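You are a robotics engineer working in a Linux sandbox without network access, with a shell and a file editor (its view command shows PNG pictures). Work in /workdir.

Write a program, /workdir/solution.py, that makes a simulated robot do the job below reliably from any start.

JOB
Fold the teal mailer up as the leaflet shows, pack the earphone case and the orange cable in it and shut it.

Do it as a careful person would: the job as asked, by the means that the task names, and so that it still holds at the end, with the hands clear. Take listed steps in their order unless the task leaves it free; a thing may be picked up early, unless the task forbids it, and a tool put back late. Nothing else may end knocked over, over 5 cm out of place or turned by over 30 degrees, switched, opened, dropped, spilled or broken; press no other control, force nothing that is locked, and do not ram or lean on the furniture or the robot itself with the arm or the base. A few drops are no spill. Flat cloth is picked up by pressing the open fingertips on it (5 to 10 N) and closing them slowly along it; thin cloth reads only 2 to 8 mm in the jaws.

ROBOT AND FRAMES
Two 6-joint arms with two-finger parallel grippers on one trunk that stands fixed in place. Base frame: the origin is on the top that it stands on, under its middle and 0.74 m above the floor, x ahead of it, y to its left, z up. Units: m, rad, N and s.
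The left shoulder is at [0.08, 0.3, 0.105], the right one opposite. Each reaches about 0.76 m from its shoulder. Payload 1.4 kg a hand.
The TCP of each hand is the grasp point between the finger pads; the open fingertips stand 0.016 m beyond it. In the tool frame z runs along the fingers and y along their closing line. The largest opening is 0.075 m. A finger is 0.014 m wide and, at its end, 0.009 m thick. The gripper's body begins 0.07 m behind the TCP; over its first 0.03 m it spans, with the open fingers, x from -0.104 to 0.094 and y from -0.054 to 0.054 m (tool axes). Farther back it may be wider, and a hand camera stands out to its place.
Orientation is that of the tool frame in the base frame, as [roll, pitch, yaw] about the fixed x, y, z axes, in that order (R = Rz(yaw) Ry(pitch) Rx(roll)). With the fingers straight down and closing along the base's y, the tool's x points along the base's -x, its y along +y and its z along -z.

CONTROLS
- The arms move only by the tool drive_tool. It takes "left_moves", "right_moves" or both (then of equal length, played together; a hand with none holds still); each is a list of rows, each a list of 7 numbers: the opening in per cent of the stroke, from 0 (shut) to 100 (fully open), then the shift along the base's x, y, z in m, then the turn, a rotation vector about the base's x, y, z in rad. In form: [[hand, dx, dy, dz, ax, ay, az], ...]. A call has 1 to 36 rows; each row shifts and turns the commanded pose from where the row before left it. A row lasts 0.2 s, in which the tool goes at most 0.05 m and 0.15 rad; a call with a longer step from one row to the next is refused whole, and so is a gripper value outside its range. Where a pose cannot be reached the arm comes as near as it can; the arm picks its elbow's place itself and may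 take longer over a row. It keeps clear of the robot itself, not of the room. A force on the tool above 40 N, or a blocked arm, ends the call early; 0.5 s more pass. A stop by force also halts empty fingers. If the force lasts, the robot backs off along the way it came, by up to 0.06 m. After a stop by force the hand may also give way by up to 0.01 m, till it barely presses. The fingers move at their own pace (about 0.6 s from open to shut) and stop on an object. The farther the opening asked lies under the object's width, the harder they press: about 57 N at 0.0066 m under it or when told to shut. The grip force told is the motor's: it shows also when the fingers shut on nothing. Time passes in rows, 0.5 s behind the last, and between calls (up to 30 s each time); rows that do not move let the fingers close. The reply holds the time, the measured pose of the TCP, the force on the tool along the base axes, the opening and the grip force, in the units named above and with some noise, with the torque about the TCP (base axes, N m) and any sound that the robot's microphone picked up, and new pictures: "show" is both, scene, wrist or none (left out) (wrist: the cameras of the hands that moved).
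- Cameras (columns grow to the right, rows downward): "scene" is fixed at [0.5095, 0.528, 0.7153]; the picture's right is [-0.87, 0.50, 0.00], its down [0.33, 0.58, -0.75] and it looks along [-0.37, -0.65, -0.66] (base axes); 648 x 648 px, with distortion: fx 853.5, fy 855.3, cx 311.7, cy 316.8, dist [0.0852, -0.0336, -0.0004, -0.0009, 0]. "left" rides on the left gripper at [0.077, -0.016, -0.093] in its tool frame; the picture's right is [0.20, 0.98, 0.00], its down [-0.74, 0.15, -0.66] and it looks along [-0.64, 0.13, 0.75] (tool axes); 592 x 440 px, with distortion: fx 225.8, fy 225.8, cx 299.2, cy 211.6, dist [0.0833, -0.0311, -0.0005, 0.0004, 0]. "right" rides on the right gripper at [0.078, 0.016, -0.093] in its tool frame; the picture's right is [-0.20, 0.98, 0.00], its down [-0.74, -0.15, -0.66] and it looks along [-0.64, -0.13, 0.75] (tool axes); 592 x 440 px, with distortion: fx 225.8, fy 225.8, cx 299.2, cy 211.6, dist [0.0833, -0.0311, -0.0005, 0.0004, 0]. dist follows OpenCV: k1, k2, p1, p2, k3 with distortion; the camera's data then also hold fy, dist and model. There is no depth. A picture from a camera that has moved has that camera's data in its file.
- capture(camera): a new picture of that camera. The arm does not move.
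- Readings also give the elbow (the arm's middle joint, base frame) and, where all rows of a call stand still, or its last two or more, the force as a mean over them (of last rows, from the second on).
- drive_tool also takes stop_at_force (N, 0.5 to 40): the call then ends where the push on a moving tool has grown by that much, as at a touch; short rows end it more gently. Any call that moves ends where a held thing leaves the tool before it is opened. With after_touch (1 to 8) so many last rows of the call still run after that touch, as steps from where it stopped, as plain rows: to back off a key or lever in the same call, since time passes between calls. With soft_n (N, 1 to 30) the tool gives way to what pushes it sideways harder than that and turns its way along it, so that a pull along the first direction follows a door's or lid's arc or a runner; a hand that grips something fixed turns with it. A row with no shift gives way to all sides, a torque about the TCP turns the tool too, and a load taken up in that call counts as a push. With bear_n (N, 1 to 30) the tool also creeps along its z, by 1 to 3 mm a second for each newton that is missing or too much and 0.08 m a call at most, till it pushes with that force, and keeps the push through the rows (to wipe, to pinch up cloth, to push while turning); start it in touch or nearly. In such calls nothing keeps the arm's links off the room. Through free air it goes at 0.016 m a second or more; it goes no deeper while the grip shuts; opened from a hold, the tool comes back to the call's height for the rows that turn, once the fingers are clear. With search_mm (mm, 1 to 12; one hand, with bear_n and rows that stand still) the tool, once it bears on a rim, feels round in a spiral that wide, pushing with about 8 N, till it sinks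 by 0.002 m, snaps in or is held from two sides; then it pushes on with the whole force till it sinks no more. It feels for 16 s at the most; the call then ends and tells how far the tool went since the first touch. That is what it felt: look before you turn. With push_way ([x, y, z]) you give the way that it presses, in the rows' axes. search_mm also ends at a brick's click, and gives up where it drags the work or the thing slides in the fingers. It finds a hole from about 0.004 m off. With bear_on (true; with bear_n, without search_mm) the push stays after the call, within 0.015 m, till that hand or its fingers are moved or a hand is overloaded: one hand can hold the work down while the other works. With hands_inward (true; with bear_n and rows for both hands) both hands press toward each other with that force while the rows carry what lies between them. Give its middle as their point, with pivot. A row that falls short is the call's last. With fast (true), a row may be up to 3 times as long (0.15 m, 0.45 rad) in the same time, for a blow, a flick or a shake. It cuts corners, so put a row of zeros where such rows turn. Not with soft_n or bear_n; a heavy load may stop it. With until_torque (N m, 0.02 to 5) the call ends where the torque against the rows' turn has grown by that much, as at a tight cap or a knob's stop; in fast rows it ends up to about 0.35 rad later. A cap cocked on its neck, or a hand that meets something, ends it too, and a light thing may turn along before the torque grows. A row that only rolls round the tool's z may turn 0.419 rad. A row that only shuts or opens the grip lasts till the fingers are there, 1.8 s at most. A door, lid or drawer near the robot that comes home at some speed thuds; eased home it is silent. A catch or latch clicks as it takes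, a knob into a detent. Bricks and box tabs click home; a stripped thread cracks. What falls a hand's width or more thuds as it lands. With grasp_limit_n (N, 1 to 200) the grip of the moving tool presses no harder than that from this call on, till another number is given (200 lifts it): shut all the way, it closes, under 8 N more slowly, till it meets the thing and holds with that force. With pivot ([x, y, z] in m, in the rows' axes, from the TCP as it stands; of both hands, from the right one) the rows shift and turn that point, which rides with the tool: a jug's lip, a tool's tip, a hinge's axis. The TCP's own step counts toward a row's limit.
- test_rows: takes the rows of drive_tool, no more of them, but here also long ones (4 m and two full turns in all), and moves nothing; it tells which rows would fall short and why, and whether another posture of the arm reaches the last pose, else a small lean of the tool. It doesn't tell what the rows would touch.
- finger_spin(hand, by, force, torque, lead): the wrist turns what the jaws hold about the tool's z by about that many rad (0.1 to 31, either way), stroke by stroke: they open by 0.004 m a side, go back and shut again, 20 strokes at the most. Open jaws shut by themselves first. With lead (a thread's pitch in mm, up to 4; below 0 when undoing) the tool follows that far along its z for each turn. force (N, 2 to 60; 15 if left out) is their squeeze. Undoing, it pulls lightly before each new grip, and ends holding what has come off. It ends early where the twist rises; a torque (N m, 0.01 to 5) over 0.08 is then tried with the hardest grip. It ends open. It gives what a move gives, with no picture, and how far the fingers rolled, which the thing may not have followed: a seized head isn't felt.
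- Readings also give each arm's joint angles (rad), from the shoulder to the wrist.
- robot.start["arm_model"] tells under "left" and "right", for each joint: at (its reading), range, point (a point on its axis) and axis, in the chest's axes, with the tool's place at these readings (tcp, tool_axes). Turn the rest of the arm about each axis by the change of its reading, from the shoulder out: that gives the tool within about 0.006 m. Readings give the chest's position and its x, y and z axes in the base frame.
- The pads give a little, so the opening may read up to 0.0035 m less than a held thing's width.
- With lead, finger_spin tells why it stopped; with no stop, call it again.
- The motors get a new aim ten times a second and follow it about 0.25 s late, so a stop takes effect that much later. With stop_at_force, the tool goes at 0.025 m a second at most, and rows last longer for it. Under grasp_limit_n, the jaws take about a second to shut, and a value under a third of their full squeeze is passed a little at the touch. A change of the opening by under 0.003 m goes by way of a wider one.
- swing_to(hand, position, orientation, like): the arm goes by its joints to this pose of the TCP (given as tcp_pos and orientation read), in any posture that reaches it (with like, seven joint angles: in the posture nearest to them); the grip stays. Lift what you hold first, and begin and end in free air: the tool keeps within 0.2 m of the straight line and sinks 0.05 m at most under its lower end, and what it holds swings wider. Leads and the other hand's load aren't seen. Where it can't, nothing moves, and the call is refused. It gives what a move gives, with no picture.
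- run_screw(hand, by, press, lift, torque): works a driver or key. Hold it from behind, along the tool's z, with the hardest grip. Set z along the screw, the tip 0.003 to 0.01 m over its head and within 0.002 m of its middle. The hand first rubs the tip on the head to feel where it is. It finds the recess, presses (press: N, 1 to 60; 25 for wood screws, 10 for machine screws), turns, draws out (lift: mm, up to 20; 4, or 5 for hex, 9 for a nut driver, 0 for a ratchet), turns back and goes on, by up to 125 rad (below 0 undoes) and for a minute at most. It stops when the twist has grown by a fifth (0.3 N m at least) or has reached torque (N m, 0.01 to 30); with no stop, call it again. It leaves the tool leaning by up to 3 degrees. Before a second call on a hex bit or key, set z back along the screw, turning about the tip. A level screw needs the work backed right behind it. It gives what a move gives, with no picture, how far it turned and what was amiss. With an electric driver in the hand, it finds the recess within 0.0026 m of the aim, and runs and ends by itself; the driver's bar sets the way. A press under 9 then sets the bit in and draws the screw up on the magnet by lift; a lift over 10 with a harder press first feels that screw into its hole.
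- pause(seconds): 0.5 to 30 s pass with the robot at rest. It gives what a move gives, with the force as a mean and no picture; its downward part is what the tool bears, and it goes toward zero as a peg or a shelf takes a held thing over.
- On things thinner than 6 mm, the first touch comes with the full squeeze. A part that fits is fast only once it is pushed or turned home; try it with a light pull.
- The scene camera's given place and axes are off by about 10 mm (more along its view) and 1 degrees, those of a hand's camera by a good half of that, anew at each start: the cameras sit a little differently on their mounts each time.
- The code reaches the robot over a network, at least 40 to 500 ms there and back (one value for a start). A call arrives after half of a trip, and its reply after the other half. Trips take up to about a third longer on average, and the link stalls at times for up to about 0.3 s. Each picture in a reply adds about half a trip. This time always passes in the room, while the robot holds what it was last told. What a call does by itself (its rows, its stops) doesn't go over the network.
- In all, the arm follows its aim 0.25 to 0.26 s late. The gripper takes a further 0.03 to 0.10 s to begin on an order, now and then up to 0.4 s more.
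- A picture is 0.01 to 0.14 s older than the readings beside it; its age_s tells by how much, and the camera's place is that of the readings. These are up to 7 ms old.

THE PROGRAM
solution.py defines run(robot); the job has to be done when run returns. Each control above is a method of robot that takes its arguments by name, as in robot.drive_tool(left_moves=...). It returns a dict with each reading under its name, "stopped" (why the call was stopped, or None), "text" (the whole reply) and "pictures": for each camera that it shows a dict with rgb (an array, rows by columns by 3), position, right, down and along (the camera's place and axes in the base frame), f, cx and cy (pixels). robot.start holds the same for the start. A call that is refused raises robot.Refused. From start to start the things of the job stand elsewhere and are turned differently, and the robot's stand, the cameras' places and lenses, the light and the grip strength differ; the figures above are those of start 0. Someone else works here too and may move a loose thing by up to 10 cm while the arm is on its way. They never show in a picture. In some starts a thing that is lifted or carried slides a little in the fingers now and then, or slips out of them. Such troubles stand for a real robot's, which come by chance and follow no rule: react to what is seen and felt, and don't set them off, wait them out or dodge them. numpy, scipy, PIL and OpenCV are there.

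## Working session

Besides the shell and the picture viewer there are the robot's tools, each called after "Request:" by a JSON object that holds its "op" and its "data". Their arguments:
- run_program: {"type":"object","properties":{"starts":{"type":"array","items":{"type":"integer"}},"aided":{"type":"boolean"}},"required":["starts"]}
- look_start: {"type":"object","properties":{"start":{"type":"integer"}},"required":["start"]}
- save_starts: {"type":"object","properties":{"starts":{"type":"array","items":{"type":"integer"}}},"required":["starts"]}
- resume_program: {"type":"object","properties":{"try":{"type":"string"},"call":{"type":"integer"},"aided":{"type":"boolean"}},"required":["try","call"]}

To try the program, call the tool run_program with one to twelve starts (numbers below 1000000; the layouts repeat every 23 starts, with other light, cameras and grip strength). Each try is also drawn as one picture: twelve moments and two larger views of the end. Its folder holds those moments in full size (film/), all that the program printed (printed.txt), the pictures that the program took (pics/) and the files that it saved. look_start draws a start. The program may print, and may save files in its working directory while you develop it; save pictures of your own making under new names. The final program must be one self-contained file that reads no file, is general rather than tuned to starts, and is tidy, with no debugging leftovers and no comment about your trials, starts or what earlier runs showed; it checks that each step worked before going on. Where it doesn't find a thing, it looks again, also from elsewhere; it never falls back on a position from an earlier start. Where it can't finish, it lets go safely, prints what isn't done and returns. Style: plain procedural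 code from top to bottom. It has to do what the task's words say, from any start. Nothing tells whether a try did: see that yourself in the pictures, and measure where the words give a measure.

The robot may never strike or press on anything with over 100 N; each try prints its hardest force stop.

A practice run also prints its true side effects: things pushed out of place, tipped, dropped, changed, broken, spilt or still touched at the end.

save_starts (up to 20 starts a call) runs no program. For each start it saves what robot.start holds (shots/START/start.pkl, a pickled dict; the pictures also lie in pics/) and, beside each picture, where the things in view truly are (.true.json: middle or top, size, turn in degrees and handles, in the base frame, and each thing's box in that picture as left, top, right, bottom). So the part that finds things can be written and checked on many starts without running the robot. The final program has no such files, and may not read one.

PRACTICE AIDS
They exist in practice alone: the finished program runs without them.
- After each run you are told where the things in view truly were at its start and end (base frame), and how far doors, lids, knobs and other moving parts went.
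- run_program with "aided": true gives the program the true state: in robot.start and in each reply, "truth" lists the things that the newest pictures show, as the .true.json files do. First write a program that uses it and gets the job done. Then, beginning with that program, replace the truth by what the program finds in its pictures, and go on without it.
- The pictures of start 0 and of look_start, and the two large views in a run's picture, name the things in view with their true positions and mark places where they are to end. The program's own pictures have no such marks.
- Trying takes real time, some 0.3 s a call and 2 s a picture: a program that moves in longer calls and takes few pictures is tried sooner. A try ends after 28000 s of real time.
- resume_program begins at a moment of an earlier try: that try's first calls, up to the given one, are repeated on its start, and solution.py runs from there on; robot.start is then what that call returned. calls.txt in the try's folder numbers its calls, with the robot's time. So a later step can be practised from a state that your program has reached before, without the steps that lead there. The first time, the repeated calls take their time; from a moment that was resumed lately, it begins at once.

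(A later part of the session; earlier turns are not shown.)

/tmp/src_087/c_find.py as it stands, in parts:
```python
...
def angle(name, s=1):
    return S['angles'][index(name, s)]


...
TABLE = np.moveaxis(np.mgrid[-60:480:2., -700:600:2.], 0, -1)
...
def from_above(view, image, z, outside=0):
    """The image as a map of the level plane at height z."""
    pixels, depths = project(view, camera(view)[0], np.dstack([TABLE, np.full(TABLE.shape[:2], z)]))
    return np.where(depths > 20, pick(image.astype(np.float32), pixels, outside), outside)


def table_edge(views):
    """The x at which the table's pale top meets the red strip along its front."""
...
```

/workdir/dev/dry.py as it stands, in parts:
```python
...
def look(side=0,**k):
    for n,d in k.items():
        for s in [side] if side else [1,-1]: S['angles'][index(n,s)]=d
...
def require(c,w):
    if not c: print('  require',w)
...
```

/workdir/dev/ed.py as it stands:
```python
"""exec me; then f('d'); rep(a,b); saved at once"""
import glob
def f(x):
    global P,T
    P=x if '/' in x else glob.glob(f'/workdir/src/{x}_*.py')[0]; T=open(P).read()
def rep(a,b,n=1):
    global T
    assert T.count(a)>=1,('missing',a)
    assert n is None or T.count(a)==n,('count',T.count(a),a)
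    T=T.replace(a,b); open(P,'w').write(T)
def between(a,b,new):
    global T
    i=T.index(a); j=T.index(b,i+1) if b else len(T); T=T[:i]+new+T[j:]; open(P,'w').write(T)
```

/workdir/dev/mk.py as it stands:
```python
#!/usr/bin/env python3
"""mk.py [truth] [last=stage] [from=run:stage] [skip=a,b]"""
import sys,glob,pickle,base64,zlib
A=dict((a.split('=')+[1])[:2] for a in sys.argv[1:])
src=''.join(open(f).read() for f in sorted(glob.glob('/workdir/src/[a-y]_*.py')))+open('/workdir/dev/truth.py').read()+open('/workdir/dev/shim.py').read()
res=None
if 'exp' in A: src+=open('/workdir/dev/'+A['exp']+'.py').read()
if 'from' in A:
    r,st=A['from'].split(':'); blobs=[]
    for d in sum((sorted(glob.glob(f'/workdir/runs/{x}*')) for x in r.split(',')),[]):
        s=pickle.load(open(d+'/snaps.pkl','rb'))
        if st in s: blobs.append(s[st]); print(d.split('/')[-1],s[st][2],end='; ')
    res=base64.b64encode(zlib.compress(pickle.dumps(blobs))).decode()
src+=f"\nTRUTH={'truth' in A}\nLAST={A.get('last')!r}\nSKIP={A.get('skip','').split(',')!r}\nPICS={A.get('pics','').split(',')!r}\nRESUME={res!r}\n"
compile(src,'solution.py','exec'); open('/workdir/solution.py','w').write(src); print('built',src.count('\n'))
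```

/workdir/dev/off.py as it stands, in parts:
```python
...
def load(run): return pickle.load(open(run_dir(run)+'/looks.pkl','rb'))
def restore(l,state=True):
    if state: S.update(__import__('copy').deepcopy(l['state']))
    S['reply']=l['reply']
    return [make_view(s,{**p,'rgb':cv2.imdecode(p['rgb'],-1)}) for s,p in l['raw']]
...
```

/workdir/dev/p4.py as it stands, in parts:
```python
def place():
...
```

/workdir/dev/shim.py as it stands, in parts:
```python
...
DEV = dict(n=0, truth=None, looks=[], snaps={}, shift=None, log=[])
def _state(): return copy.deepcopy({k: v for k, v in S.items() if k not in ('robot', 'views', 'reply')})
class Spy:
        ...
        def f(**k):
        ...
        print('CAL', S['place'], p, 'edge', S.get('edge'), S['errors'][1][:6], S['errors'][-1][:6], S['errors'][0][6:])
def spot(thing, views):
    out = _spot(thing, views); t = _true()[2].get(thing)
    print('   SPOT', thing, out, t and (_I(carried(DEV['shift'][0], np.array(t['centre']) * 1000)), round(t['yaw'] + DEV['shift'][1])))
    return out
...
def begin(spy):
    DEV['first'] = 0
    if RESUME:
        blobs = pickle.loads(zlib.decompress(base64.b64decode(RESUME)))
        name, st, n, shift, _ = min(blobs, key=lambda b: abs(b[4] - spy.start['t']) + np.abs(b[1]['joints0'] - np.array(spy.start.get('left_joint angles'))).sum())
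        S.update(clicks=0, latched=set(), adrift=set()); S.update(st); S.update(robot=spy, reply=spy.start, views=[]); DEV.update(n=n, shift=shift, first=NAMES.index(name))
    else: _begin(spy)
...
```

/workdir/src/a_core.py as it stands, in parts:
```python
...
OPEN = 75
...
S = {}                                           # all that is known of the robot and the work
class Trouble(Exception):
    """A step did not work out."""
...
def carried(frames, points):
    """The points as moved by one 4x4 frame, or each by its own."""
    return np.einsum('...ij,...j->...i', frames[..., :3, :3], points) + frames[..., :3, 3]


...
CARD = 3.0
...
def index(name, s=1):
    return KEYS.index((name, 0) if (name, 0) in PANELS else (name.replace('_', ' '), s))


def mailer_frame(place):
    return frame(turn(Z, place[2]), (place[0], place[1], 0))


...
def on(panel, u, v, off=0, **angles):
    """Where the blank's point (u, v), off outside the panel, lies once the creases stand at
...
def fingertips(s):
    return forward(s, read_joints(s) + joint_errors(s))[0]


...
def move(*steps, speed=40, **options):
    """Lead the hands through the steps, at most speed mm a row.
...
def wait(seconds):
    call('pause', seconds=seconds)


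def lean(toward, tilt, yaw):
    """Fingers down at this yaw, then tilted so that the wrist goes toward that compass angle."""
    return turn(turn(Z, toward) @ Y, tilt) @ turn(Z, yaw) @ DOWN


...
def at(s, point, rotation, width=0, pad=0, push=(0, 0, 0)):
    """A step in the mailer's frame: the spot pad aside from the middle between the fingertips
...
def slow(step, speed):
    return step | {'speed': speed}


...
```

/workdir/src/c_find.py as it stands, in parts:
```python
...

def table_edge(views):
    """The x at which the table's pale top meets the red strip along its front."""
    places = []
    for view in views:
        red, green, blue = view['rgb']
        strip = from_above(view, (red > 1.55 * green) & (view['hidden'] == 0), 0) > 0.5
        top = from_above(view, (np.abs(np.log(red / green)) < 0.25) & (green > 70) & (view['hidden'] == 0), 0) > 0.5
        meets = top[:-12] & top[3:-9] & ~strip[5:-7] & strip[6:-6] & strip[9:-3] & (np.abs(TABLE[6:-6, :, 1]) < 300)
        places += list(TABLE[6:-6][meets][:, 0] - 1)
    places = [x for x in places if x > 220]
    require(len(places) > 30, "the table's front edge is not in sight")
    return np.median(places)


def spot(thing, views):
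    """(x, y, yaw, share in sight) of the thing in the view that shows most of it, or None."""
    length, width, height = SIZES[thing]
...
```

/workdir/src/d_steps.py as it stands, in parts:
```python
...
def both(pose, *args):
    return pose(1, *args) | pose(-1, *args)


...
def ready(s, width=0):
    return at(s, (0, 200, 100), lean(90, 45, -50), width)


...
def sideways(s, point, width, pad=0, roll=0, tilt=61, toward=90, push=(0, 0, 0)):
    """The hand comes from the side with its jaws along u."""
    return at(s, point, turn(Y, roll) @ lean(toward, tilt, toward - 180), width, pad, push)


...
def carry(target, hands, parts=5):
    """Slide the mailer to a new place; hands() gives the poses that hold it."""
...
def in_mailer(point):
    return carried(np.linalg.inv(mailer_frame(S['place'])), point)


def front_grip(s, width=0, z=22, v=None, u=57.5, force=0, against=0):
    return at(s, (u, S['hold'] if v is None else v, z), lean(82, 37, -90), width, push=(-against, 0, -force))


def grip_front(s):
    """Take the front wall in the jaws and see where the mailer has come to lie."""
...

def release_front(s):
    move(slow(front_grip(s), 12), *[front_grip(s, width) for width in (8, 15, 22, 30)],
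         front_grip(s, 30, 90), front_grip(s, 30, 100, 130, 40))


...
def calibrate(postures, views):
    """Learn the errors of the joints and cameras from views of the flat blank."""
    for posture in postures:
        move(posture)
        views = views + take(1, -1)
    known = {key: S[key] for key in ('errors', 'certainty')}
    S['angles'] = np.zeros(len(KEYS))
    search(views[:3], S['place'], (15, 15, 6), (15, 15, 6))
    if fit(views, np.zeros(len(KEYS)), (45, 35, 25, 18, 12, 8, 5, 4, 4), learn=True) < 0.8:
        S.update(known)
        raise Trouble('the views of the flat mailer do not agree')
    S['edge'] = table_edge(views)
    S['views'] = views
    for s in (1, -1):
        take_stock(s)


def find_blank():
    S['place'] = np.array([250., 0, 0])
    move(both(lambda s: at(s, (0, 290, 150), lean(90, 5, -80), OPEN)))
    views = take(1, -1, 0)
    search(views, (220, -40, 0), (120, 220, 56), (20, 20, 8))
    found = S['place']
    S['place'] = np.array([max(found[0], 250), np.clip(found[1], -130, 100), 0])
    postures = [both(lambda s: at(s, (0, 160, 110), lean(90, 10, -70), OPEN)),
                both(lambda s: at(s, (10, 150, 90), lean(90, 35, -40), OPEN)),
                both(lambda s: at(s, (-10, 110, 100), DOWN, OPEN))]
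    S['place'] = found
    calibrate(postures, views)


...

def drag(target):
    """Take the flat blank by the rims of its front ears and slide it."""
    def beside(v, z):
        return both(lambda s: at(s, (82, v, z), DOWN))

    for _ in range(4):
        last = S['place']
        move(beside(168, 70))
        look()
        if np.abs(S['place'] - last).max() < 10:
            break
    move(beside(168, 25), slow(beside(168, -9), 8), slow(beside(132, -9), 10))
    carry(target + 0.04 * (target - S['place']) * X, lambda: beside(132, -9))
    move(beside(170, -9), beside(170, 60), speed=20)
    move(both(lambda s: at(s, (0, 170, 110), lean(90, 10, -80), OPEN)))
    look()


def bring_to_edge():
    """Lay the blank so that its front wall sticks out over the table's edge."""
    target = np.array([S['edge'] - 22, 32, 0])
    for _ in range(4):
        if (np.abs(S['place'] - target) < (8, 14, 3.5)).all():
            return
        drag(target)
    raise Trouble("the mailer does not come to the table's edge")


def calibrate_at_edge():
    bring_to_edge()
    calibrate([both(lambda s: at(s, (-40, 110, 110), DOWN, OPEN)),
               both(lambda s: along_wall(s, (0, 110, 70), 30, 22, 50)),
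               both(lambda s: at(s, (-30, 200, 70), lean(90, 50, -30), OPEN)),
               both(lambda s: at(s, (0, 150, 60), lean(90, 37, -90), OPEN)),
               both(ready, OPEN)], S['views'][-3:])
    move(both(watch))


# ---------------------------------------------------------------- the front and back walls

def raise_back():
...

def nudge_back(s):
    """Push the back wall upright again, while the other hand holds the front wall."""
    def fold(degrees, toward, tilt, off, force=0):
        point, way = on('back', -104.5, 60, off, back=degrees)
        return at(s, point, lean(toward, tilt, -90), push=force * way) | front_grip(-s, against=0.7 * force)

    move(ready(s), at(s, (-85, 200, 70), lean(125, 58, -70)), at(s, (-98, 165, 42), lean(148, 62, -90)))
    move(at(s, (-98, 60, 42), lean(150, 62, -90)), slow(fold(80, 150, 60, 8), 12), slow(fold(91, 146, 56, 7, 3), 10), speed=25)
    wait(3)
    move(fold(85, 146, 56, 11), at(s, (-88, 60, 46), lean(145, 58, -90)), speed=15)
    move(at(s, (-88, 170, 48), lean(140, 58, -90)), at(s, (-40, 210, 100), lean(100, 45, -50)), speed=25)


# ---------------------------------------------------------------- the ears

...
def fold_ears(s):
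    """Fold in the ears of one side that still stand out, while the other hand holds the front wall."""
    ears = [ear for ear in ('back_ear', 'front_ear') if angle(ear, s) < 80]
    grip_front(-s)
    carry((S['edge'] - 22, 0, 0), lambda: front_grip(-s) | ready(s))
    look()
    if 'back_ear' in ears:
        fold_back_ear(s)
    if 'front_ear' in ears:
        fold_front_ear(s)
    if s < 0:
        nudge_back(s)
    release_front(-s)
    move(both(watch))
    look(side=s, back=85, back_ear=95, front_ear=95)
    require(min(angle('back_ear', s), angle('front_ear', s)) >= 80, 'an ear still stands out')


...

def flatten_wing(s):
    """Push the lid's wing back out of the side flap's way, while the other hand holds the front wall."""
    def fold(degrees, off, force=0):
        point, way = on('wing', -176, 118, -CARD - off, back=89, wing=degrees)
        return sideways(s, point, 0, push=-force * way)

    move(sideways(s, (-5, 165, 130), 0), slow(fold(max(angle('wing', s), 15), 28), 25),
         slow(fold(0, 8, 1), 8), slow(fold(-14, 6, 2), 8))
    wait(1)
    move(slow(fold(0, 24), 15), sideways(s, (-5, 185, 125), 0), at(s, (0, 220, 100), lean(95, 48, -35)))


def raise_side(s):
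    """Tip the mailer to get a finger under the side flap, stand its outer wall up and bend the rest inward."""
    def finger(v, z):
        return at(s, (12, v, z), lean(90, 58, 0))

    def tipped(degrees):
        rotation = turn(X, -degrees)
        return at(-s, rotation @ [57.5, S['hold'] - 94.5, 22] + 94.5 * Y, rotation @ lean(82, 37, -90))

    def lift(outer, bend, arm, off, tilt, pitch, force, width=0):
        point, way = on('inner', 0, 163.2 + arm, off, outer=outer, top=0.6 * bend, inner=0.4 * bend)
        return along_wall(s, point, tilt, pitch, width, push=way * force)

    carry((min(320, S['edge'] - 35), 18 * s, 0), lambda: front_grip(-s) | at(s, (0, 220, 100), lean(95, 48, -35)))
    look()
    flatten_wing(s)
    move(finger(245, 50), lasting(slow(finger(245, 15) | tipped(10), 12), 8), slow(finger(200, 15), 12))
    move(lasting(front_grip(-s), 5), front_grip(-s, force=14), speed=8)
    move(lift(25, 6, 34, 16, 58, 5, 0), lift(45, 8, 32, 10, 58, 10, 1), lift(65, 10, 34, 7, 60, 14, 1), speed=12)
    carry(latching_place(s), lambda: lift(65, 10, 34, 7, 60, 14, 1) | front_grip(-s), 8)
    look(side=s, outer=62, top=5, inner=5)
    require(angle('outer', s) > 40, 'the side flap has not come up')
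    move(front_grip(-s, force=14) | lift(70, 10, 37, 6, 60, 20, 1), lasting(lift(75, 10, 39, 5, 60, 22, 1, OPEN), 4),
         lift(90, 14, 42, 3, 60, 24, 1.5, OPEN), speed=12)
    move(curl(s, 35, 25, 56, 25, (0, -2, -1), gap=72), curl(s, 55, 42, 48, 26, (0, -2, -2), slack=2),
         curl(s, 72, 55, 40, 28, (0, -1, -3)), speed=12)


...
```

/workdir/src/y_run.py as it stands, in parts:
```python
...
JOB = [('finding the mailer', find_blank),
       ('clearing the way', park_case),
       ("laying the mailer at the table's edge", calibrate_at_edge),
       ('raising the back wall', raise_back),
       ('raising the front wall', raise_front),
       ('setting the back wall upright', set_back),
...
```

```bash
cd /workdir; cat > dev/x1.py <<'EOF'

def calibrate_at_edge():
    for force, tilt in ((2, 0), (5, 0), (10, 0), (5, 45)):
        hands = lambda z, f=0: both(lambda s: at(s, (70, 75, z), lean(90, tilt, 0 if tilt else -60), push=(0, 0, -f)))
        move(hands(60)); look()
        move(hands(20), slow(hands(0), 8), slow(hands(0, force), 8))
        carry(S['place'] + [35, 0, -7], lambda: hands(0, force))
        move(hands(5), hands(60), speed=15)
JOB[2] = (JOB[2][0], calibrate_at_edge)
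EOF
python3 dev/mk.py exp=x1 from=088_start25:edge last=edge truth
```

```text
088_start25 32; built 1704
```

Request:
{"op": "resume_program", "data": {"try": "088_start25", "call": 32, "aided": true}}

```text
start 25: the program ran to its end; ended at 133 s after 52 calls; force stops 0; side effects: none; picture: runs/089_start25/film.png
truly, at the start (base frame, m): teal mailer middle [0.172, -0.02, 0.002], turned 127.0 degrees; earphone case middle [0.153, 0.23, 0.01], turned 104.0 degrees; teal mailer inside top [0.169, -0.023, 0.003], turned 127.0 degrees; orange cable middle [0.181, -0.431, 0.009], turned -164.0 degrees; yellow cloth middle [0.181, -0.615, 0.006]; teal mailer right front ear middle [0.173, 0.124, 0.002], turned to -0.0 degrees (shut 90.0, open 0.0); teal mailer front wall middle [0.242, 0.032, 0.002], turned to 0.0 degrees (shut 90.0, open 0.0); blue towel middle [-0.093, -0.617, 0.01]; teal mailer left lid wing middle [0.094, -0.209, 0.002], turned to 0.0 degrees (shut 90.0, open 0.0); teal mailer left inner wall middle [0.287, -0.176, 0.002], turned to 0.0 degrees (shut 90.0, open 0.0); teal mailer left back ear middle [0.171, -0.164, 0.002], turned to 0.0 degrees (shut 90.0, open 0.0); teal mailer left front ear middle [0.31, -0.061, 0.002], turned to -0.0 degrees (shut 90.0, open 0.0); teal mailer right outer wall middle [0.097, 0.08, 0.002], turned to -0.0 degrees (shut 90.0, open 0.0); teal mailer right wall top middle [0.077, 0.108, 0.002], turned to 0.0 degrees (shut 90.0, open 0.0); teal mailer left wall top middle [0.267, -0.149, 0.002], turned to 0.0 degrees (shut 90.0, open 0.0); teal mailer left outer wall middle [0.246, -0.121, 0.002], turned to -0.0 degrees (shut 90.0, open 0.0)
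truly, at the end (base frame, m): teal mailer middle [0.172, -0.02, 0.002], turned 127.0 degrees; earphone case middle [0.233, 0.295, 0.01], turned 100.0 degrees; teal mailer inside top [0.169, -0.023, 0.003], turned 127.0 degrees; orange cable middle [0.181, -0.431, 0.009], turned -164.0 degrees; teal mailer left inner wall middle [0.287, -0.176, 0.002], turned to 0.0 degrees (shut 90.0, open 0.0); teal mailer left wall top middle [0.267, -0.149, 0.002], turned to 0.0 degrees (shut 90.0, open 0.0); teal mailer left back ear middle [0.171, -0.164, 0.002], turned to 0.0 degrees (shut 90.0, open 0.0); teal mailer left outer wall middle [0.246, -0.121, 0.002], turned to -0.0 degrees (shut 90.0, open 0.0); teal mailer left lid wing middle [0.094, -0.209, 0.002], turned to 0.0 degrees (shut 90.0, open 0.0); teal mailer right front ear middle [0.173, 0.124, 0.002], turned to -0.0 degrees (shut 90.0, open 0.0); teal mailer left front ear middle [0.31, -0.061, 0.002], turned to -0.0 degrees (shut 90.0, open 0.0); teal mailer right inner wall middle [0.056, 0.136, 0.002], turned to 0.0 degrees (shut 90.0, open 0.0); teal mailer right wall top middle [0.077, 0.108, 0.002], turned to 0.0 degrees (shut 90.0, open 0.0); teal mailer front wall middle [0.242, 0.032, 0.002], turned to 0.0 degrees (shut 90.0, open 0.0); teal mailer right outer wall middle [0.097, 0.08, 0.002], turned to -0.0 degrees (shut 90.0, open 0.0); teal mailer back wall middle [0.101, -0.073, 0.002], turned to -0.0 degrees (shut 90.0, open 0.0)
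truly, parts that move: teal mailer right front ear turns from 90 (shut) to 0 (open) degrees: -0 at the start, -0 to -0 on the way, -0 at the end; teal mailer front wall turns from 90 (shut) to 0 (open) degrees: 0 at the start, 0 to 0 on the way, 0 at the end; teal mailer left lid wing turns from 90 (shut) to 0 (open) degrees: 0 at the start, 0 to 0 on the way, 0 at the end; teal mailer left inner wall turns from 90 (shut) to 0 (open) degrees: 0 at the start, 0 to 0 on the way, 0 at the end; teal mailer left back ear turns from 90 (shut) to 0 (open) degrees: 0 at the start, 0 to 0 on the way, 0 at the end; teal mailer left front ear turns from 90 (shut) to 0 (open) degrees: -0 at the start, -0 to -0 on the way, -0 at the end; teal mailer right outer wall turns from 90 (shut) to 0 (open) degrees: -0 at the start, -0 to -0 on the way, -0 at the end; teal mailer right wall top turns from 90 (shut) to 0 (open) degrees: 0 at the start, 0 to 0 on the way, 0 at the end
```

```bash
cd /workdir; cat > /tmp/e.py <<'EOF'
exec(open('/workdir/dev/ed.py').read())
f('d')
between("def drag(target):","def calibrate_at_edge",'''def drag(target):
    """Take the blank by the rims of its front ears and slide it."""
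    def beside(v, z):
        return both(lambda s: at(s, (82, v, z), tilts[s]))

    def skimming(s, v):
        """The finger barely touches the table, and dips once it is past the edge."""
        past = carried(mailer_frame(S['place']), np.array([82., s * v, 0]))[0] - S['edge']
        return at(s, (82, v, max(floors[s] - np.interp(past, (28, 45), (2.5, 7)), -12)), tilts[s])

    def clear_of_shoulder(s):
        u, v = [82, 168] - in_mailer(S['arm'][s]['points'][0])[:2] * [1, s]
        return lean(np.degrees(np.arctan2(v, u)), np.interp(np.hypot(u, v), (120, 165), (25, 0)), 0)

    for _ in range(4):
        last, tilts = S['place'], {s: clear_of_shoulder(s) for s in (1, -1)}
        move(beside(168, 70))
        look()
        if np.abs(S['place'] - last).max() < 10:
            break
    move(beside(168, 25), slow(beside(168, -12), 8))
    floors = {s: fingertips(s)[2, 3] for s in (1, -1)}
    move(beside(168, 4), both(skimming, 160), both(skimming, 132), speed=8)
    if abs(np.linalg.norm((fingertips(1) - fingertips(-1))[:3, 3]) - 298) < 14:
        carry(target + 0.04 * (target - S['place']) * X, lambda: both(skimming, 132))
    move(both(skimming, 170), beside(170, 60), speed=20)
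    move(both(lambda s: at(s, (20, 170, 110), lean(90, 10, -80), OPEN)))
    look()


def bring_to_edge():
    """Lay the blank so that its front wall sticks out over the table's edge."""
    target = np.array([S['edge'] - 17, 32, 0])
    for _ in range(4):
        if (np.abs(S['place'] - target) < (6, 14, 3.5)).all():
            return
        drag(target)
    raise Trouble("the mailer does not come to the table's edge")


''')
rep("""    S['edge'] = table_edge(views)
    S['views'] = views
""","""    S['edge_views'] += views
    S['edge'] = table_edge(S['edge_views'])
    S['views'] = views
""")
rep("""    S['place'] = np.array([250., 0, 0])
    move(both(lambda s: at(s, (0, 290""","""    S.update(place=np.array([250., 0, 0]), edge_views=[])
    move(both(lambda s: at(s, (0, 290""")
rep("""    if s < 0:
        nudge_back(s)
    release_front""","""    release_front""")
rep("look(side=s, back=85, back_ear=95, front_ear=95)","look(side=s, back=77, back_ear=95, front_ear=95)")
nb=T[T.index("def nudge_back(s):"):T.index("# ---------------------------------------------------------------- the ears")]
rep(nb,"")
nb=nb.replace("slow(fold(91, 146, 56, 7, 3), 10)","slow(fold(aim, 146, 56, 7, 3), 10)").replace("def nudge_back(s):","def nudge_back(s, aim):").replace("fold(85, 146, 56, 11)","fold(aim - 6, 146, 56, 11)").replace("slow(fold(80, 150, 60, 8), 12)","slow(fold(76, 150, 60, 8), 12)")
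between("def flatten_wing(s):","def raise_side",'''def flatten_wing(s):
    """Push the lid's wing back out of the side flap's way, while the other hand holds the front wall."""
    def fold(degrees, off, force=0):
        point, way = on('wing', -176, 118, -CARD - off, back=angle('back'), lid=angle('lid'), wing=degrees)
        return sideways(s, point, 0, push=-force * way)

    bent = angle('wing', s)
    move(sideways(s, (-5, 165, 130), 0), slow(fold(bent, 24), 25), slow(fold(0, 8, 1), 8), slow(fold(-14, 6, 2), 8))
    wait(1)
    move(slow(fold(0, 24), 15), sideways(s, (-5, 185, 125), 0), ready(s))


'''+nb+'''def make_way(s):
    """The back wall must stand nearly upright, so that its ear fits under the side wall's top,
    and yet the lid's wing must stay behind the rising flap."""
    carry((S['edge'] - 22, 0, 0), lambda: front_grip(-s) | ready(s))
    look()
    aim = 88
    for _ in range(5):
        back = angle('back')
        if on('wing', -176, 135, -CARD, back=max(back, 86), lid=angle('lid'), wing=angle('wing', s))[0][0] > -54:
            flatten_wing(s)
            look(side=s, wing=2, back=back - 3)
        elif back < (82 if S['latched'] else 85):
            nudge_back(s, aim)
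            look(back=88)
            aim += np.clip(88 - angle('back'), -3, 3)
        else:
            return
    raise Trouble("the back wall does not stand so that the side wall can be rolled")


''')
rep("""    look()
    flatten_wing(s)
""","""    look()
""")
rep("""    grip_front(-s)
    if angle('outer', s) < 35:
""","""    grip_front(-s)
    make_way(s)
    if angle('outer', s) < 35:
""")
f('c')
between("def table_edge(views):","def spot(",'''def table_edge(views):
    """The x, ahead of the robot, at which the table's pale top meets the red strip along its front."""
    places = []
    for view in views:
        red, green, blue = view['rgb']
        strip = from_above(view, (red > 1.55 * green) & (view['hidden'] == 0), 0) > 0.5
        top = from_above(view, (np.abs(np.log(red / green)) < 0.25) & (green > 70) & (view['hidden'] == 0), 0) > 0.5
        meets = top[:-12] & top[3:-9] & ~strip[5:-7] & strip[6:-6] & strip[9:-3] & (np.abs(TABLE[6:-6, :, 1]) < 340)
        places += [place - [1, 30] for place in TABLE[6:-6][meets] if place[0] > 220]
    require(len(places) > 30, "the table's front edge is not in sight")
    x, y = np.transpose(places)
    lines = [(np.median(x - slope * y), slope) for slope in np.arange(-0.08, 0.081, 0.005)]
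    return min(lines, key=lambda line: np.minimum(np.abs(x - line[0] - line[1] * y), 8).mean() + 5 * abs(line[1]))[0]


''')
f('/workdir/dev/shim.py')
rep("('robot', 'views', 'reply')","('robot', 'views', 'reply', 'edge_views')")
rep("adrift=set());","adrift=set(), edge_views=[]);")
EOF
python3 /tmp/e.py; cat > /tmp/t.py <<'EOF'
exec(open('/workdir/dev/off.py').read())
for d in sorted(glob.glob('/workdir/runs/08[78]*')):
    r=d.split('/')[-1]; L=load(r); sn=pickle.load(open(d+'/snaps.pkl','rb'))
    if 'back' not in sn: continue
    _,st,n,shift,_=sn['back']; S.update(st)
    cal=[i for i,l in enumerate(L) if l['n']<=n and l['tag'].startswith(('calibrate','find_blank'))]
    views=[v for i in cal+[cal[-5]-1] for v in restore(L[i],False)]
    true=carried(shift[0],np.array([365.,30,0]))[0]
    print(r,'old %.0f new %.0f true %.0f'%(st['edge'],table_edge(views),true))
EOF
python3 /tmp/t.py
```

```text
087_start23 old 357 new 359 true 357
087_start24 old 365 new 363 true 363
087_start26 old 361 new 364 true 362
087_start27 old 369 new 375 true 374
087_start30 old 365 new 367 true 366
087_start32 old 353 new 356 true 353
087_start35 old 367 new 365 true 364
087_start38 old 367 new 367 true 366
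087_start39 old 375 new 375 true 374
087_start43 old 373 new 375 true 373
088_start28 old 355 new 355 true 353
088_start29 old 357 new 358 true 357
088_start31 old 365 new 367 true 365
088_start33 old 359 new 366 true 364
088_start34 old 365 new 357 true 356
088_start36 old 373 new 373 true 372
088_start37 old 367 new 364 true 363
088_start42 old 335 new 348 true 344
088_start44 old 361 new 360 true 358
088_start45 old 365 new 365 true 363
```

```bash
cd /workdir; wc -l src/*.py; ls runs | tail -20
```

```text
  348 src/a_core.py
  274 src/b_vision.py
   92 src/c_find.py
  593 src/d_steps.py
  227 src/e_close.py
   55 src/y_run.py
 1589 total
087_start27
087_start30
087_start32
087_start35
087_start38
087_start39
087_start43
088_start25
088_start28
088_start29
088_start31
088_start33
088_start34
088_start36
088_start37
088_start41
088_start42
088_start44
088_start45
089_start25
```

```bash
cd /workdir; cat src/a_core.py
```

```text
"""Fold the teal mailer, pack the earphone case and the orange cable in it, and shut it.

Units are mm, degrees and N; only joint angles are in rad. A side s is 1 for the left and
-1 for the right. The mailer's frame has its origin under the middle of the bottom panel,
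u toward the front wall, v to the left and z up. Poses are written for the left hand and
mirrored for the right one.
"""
from contextlib import suppress

import cv2
import numpy as np
from scipy.spatial.transform import Rotation

NAME = {1: 'left', -1: 'right', 0: 'scene'}
JOINTS = [0, 1, 3, 4, 5, 6]                      # the six joints among the seven readings
STIFFNESS = np.array([80, 80, 80, 10, 10, 10.])  # of the joints, N m per rad
TIP = 18                                         # from the TCP to the shut fingertips
OPEN = 75
DOWN = np.diag([-1., 1., -1.])
X, Y, Z = np.eye(3)
S = {}                                           # all that is known of the robot and the work


class Trouble(Exception):
    """A step did not work out."""


def require(condition, otherwise):
    if not condition:
        raise Trouble(otherwise)


# ---------------------------------------------------------------- geometry

def turn(axis, degrees):
    return Rotation.from_rotvec(np.radians(degrees) * np.asarray(axis, float)).as_matrix()


def frame(rotation, origin):
    out = np.eye(4)
    out[:3, :3], out[:3, 3] = rotation, origin
    return out


def carried(frames, points):
    """The points as moved by one 4x4 frame, or each by its own."""
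    return np.einsum('...ij,...j->...i', frames[..., :3, :3], points) + frames[..., :3, 3]


def turn_between(a, b):
    return Rotation.from_matrix(b[:3, :3] @ a[:3, :3].T).as_rotvec()


def linkage(points, axes, parents, angles, root=np.eye(4)):
    """The frames of hinged parts at these angles (rad), and the twist of each hinge."""
    frames = np.tile(np.eye(4), (len(axes), 1, 1))
    frames[:, :3, :3] = Rotation.from_rotvec(axes * angles[:, None]).as_matrix()
    frames[:, :3, 3] = points - carried(frames, points)
    for i, parent in enumerate(parents):
        frames[i] = (frames[parent] if parent >= 0 else root) @ frames[i]
    axes = np.einsum('kij,kj->ki', frames[:, :3, :3], axes)
    return frames, np.c_[np.cross(carried(frames, points), axes), axes]


# ---------------------------------------------------------------- the mailer's blank

def cut_blank():
    """(name, side) -> (parent, hinge point, hinge axis, outline) of each panel, lying flat."""
    def oblong(u0, u1, v0, v1):
        return [(u0, v0), (u1, v0), (u1, v1), (u0, v1)]

    def both_sides(half):
        return half + [(u, -v) for u, v in half[::-1] if v]

    panels = {
        ('bottom', 0): (None, (0, 0), Z, oblong(-56.5, 56.5, -93.3, 93.3)),
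        ('front', 0): (('bottom', 0), (56.5, 0), -Y,
                       both_sides([(56.5, 90), (118.7, 90), (118.7, 11), (111, 8), (108, 0)])),
        ('back', 0): (('bottom', 0), (-56.5, 0), Y, oblong(-119.2, -56.5, -90, 90)),
        ('lid', 0): (('back', 0), (-119.2, 0), Y, oblong(-229.1, -119.2, -82, 82)),
        ('tuck', 0): (('lid', 0), (-229.1, 0), Y,
                      both_sides([(-229.1, 77), (-268, 76), (-280, 71), (-285, 58)]))}
    ear = [(58.5, 90), (116, 90), (114.5, 118), (101, 142), (62.5, 142), (58.5, 138)]
    wing = [(-121, 82), (-124, 95), (-131, 108), (-146, 123), (-168, 135), (-203, 135), (-222, 82)]
    for s in (1, -1):
        for name, parent, hinge, outline in (
                ('front ear', ('front', 0), 90, ear),
                ('back ear', ('back', 0), 90, [(-u, v) for u, v in ear]),
                ('outer', ('bottom', 0), 93.3, oblong(-57, 57, 93.3, 156.3)),
                ('top', ('outer', s), 156.3, oblong(-53.5, 53.5, 156.3, 163.2)),
                ('inner', ('top', s), 163.2, [(-53, 163.2), (53, 163.2), (50, 224), (-50, 224)]),
                ('wing', ('lid', 0), 82, wing)):
            panels[name, s] = (parent, (0, s * hinge), s * X, [(u, s * v) for u, v in outline])
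    return panels


CARD = 3.0
PANELS = cut_blank()
KEYS = list(PANELS)
PARENTS = [KEYS.index(p[0]) if p[0] else -1 for p in PANELS.values()]
HINGE_POINTS = np.array([(*p[1], CARD / 2) for p in PANELS.values()])
HINGE_AXES = np.array([p[2] for p in PANELS.values()])


def index(name, s=1):
    return KEYS.index((name, 0) if (name, 0) in PANELS else (name.replace('_', ' '), s))


def mailer_frame(place):
    return frame(turn(Z, place[2]), (place[0], place[1], 0))


def folded(angles, place=(0, 0, 0)):
    return linkage(HINGE_POINTS, HINGE_AXES, PARENTS, np.radians(angles), mailer_frame(place))


def on(panel, u, v, off=0, **angles):
    """Where the blank's point (u, v), off outside the panel, lies once the creases stand at
    these angles; and the way that folds the panel further."""
    all_angles = np.zeros(len(KEYS))
    for name, angle in angles.items():
        all_angles[index(name)] = angle
    part = folded(all_angles)[0][index(panel)]
    return carried(part, np.array([u, v, -off], float)), part[:3, 2]


# ---------------------------------------------------------------- the arms

def begin(robot):
    S.clear()
    hand = [2.5] * 6 + [3, 3, 5, 0.6, 0.6, 0.6]  # how far its joints and its camera's mount may be off
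    S.update(robot=robot, reply=robot.start, arm={}, sent={}, goal={}, posture={}, adrift=set(), clicks=0, latched=set(),
             place=np.array([250., 0, 0]), angles=np.zeros(len(KEYS)), errors={s: np.zeros(12) for s in NAME},
             certainty=np.diag(np.array(hand + hand + [1] * 6 + [10, 10, 20, 1, 1, 1]) ** -2.))
    chest = np.array(robot.start['chest position'])
    for s in (1, -1):
        model = robot.start['arm_model'][NAME[s]]
        axes = np.array(model['axis'])[JOINTS]
        tool = Rotation.from_matrix(np.array(model['tool_axes']).T).as_matrix()
        S['arm'][s] = dict(at=np.array(model['at'])[JOINTS], limits=np.array(model['range'])[JOINTS],
                           points=1000 * (np.array(model['point'])[JOINTS] + chest),
                           axes=axes / np.linalg.norm(axes, axis=1)[:, None],
                           tips=frame(tool, 1000 * (model['tcp'] + chest) + TIP * tool[:, 2]))
        S['sent'][s] = read_tcp(s)
        take_stock(s)


def call(control, **arguments):
    try:
        S['reply'] = getattr(S['robot'], control)(**arguments)
    except S['robot'].Refused as refusal:
        lose_track((1, -1))
        raise Trouble(f'the robot refused: {refusal}') from None
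    S['clicks'] += (S['reply'].get('heard') or '').count('click')


def forward(s, q):
    """The frame of the fingertips at joint angles q, the joints' twists and the links' frames."""
    arm = S['arm'][s]
    links, twists = linkage(arm['points'], arm['axes'], range(-1, 5), q - arm['at'])
    return links[-1] @ arm['tips'], twists, links


def inverse(s, pose, q):
    """Joint angles near q that reach the pose; at a joint's limit the place goes before the turn."""
    low, high = (S['arm'][s]['limits'] + [0.02, -0.02]).T + joint_errors(s)
    for _ in range(40):
        tips, twists, _ = forward(s, q)
        miss = np.r_[pose[:3, 3] - tips[:3, 3], 40 * turn_between(tips, pose)]
        slopes = np.c_[twists[:, :3] + np.cross(twists[:, 3:], tips[:3, 3]), 40 * twists[:, 3:]]
        for _ in range(2):
            step = np.linalg.solve(slopes @ slopes.T + np.eye(6), slopes @ miss)
            slopes[((q <= low) & (step < 0)) | ((q >= high) & (step > 0))] = 0
        q = np.clip(q + step * min(1, 0.3 / (np.abs(step).max() + 1e-9)), low, high)
        if np.abs(step).max() < 5e-4:
            break
    return q


def joint_errors(s):
    """By how much the joints truly stand beyond their readings, as the cameras have shown."""
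    return np.radians(S['errors'][s][:6])


def read_joints(s):
    return np.array(S['reply'][NAME[s] + '_joint angles'])[JOINTS]


def read_tcp(s):
    return frame(Rotation.from_euler('xyz', S['reply'][NAME[s] + '_orientation']).as_matrix(),
                 1000 * np.array(S['reply'][NAME[s] + '_tcp_pos']))


def read_width(s):
    return 1000 * S['reply'][NAME[s] + '_gripper_width']


def fingertips(s):
    return forward(s, read_joints(s) + joint_errors(s))[0]


def take_stock(s):
    """Make the hand's goal the pose in which it stands."""
    S['posture'][s] = read_joints(s) + joint_errors(s)
    S['goal'][s] = (fingertips(s), min(OPEN, read_width(s)), np.zeros(3))


def lose_track(hands):
    """After a stop, the hands are told to be about where they stand."""
    S['sent'].update({s: read_tcp(s) for s in hands})
    S['adrift'].update(hands)


def command(s, q, force):
    """The TCP pose to ask for so that the soft joints stand at q while the fingertips push."""
    tips, twists, _ = forward(s, q)
    torque = twists @ np.r_[force, np.cross(tips[:3, 3], force)] / 1000
    asked = np.clip(q + torque / STIFFNESS - joint_errors(s), *(S['arm'][s]['limits'] + [0.015, -0.015]).T)
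    return forward(s, asked)[0] @ frame(np.eye(3), -TIP * Z)


def blend(a, b, share):
    rotation = Rotation.from_rotvec(share * turn_between(a, b)).as_matrix() @ a[:3, :3]
    return frame(rotation, a[:3, 3] + share * (b[:3, 3] - a[:3, 3]))


def plan(steps, speed):
    """One entry a row: side -> (TCP pose to ask for, opening)."""
    path = []
    for step in steps:
        hands = [s for s in (1, -1) if s in step]
        rows = step.get('rows', 1)
        for s in hands:
            (a, _, push_a), (b, _, push_b) = S['goal'][s], step[s]
            way = np.linalg.norm(b[:3, 3] - a[:3, 3] + 2.5 * (push_b - push_a))
            rows = max(rows, way / step.get('speed', speed), np.linalg.norm(turn_between(a, b)) / 0.13)
        rows = int(np.ceil(rows))
        for share in np.arange(1, rows + 1) / rows:
            path.append({})
            for s in hands:
                (a, _, push_a), (b, width, push_b) = S['goal'][s], step[s]
                S['posture'][s] = inverse(s, blend(a, b, share), S['posture'][s])
                path[-1][s] = command(s, S['posture'][s], push_a + share * (push_b - push_a)), width
        S['goal'].update({s: step[s] for s in hands})
    return path


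def send(path, hands, options):
    """Drive as much of the path as fits into one call; returns the entry that each row serves."""
    rows, serves = {s: [] for s in hands}, []
    for i, entry in enumerate(path):
        shift = {s: np.r_[(entry[s][0][:3, 3] - S['sent'][s][:3, 3]) / 1000,
                          turn_between(S['sent'][s], entry[s][0])] for s in hands}
        longest = 0.048 if i else 0.02
        n = 1 + int(max(max(np.linalg.norm(d[:3]) / longest, np.linalg.norm(d[3:]) / 0.148)
                        for d in shift.values()))
        if len(serves) + n > 36:
            break
        serves += [i] * n
        for s in hands:
            rows[s] += [[float(entry[s][1]) / OPEN * 100, *map(float, shift[s] / n)]] * n
            S['sent'][s] = entry[s][0]
    require(serves, 'a hand is far from where it should be')
    call('drive_tool', **{NAME[s] + '_moves': rows[s] for s in hands}, **options)
    return serves


def move(*steps, speed=40, **options):
    """Lead the hands through the steps, at most speed mm a row.

    A step maps sides to goals, and may give its own 'speed' or a least number of 'rows'."""
    entry = {s: (S['sent'][s], S['goal'][s][1]) for s in (1, -1)}
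    hands = [s for s in (1, -1) if any(s in step for step in steps)]
    path = [entry := entry | row for row in plan(steps, speed)]
    setbacks = 0
    while path:
        serves = send(path, hands, options)
        stopped = S['reply']['stopped']
        short = [line for line in S['reply']['text'].split('\n') if 'out of reach' in line]
        if not stopped and not short:
            path = path[serves[-1] + 1:]
            continue
        hands = [1, -1] if stopped else hands
        lose_track(hands)
        why = stopped or short[0]
        setbacks += 3 if stopped and 'held thing' not in stopped else 1
        if setbacks > 5:
            for s in hands:
                take_stock(s)
            raise Trouble(why)
        row = int(''.join(c for c in why.split('row ')[1].split()[0] if c.isdigit()))
        path = path[serves[min(row, len(serves)) - 1] + (not stopped):]


def insist(*steps, until=lambda: False):
    """Take the steps one by one, asking each time for what the soft joints have given way."""
    lags = {s: np.zeros(6) for s in (1, -1)}
    for step in steps:
        move({s: (frame(Rotation.from_rotvec(lags[s][3:]).as_matrix() @ pose[:3, :3], pose[:3, 3] + lags[s][:3]), *rest)
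              for s, (pose, *rest) in step.items()}, speed=10)
        for s, (pose, _, _) in step.items():
            miss = np.r_[pose[:3, 3] - fingertips(s)[:3, 3], turn_between(fingertips(s), pose)]
            lags[s] = np.clip(lags[s] + 0.7 * miss, *np.outer([-1, 1], [25, 25, 25, 0.2, 0.2, 0.2]))
        if until():
            break


def settle():
    """Find out where the hands that were stopped are told to be: in free air, midway between
    where they come to rest from one side and from the other."""
    while S['adrift']:
        s, rests = S['adrift'].pop(), []
        pose, width, _ = S['goal'][s]
        for way in (15, -15):
            move(*[goal(s, pose[:3, 3] + shift, pose[:3, :3], width) for shift in (way, 0)], speed=15)
            rests.append(read_tcp(s))
        S['sent'][s] = blend(*rests, 0.5)


def wait(seconds):
    call('pause', seconds=seconds)


def lean(toward, tilt, yaw):
    """Fingers down at this yaw, then tilted so that the wrist goes toward that compass angle."""
    return turn(turn(Z, toward) @ Y, tilt) @ turn(Z, yaw) @ DOWN


def goal(s, point, rotation, width=0):
    """A step that puts the fingertips at a point of the base frame."""
    return {s: (frame(rotation, point), width, np.zeros(3))}


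def at(s, point, rotation, width=0, pad=0, push=(0, 0, 0)):
    """A step in the mailer's frame: the spot pad aside from the middle between the fingertips
    goes to the point and pushes there."""
    mirror, mailer = np.diag([1, s, 1, 1]), mailer_frame(S['place'])
    pose = frame(rotation, np.asarray(point) - pad * rotation[:, 1])
    force = (mailer @ mirror)[:3, :3] @ push
    return {s: (mailer @ mirror @ pose @ mirror, float(np.clip(width, 0, OPEN)), force)}


def slow(step, speed):
    return step | {'speed': speed}


def lasting(step, rows):
    return step | {'rows': rows}
```

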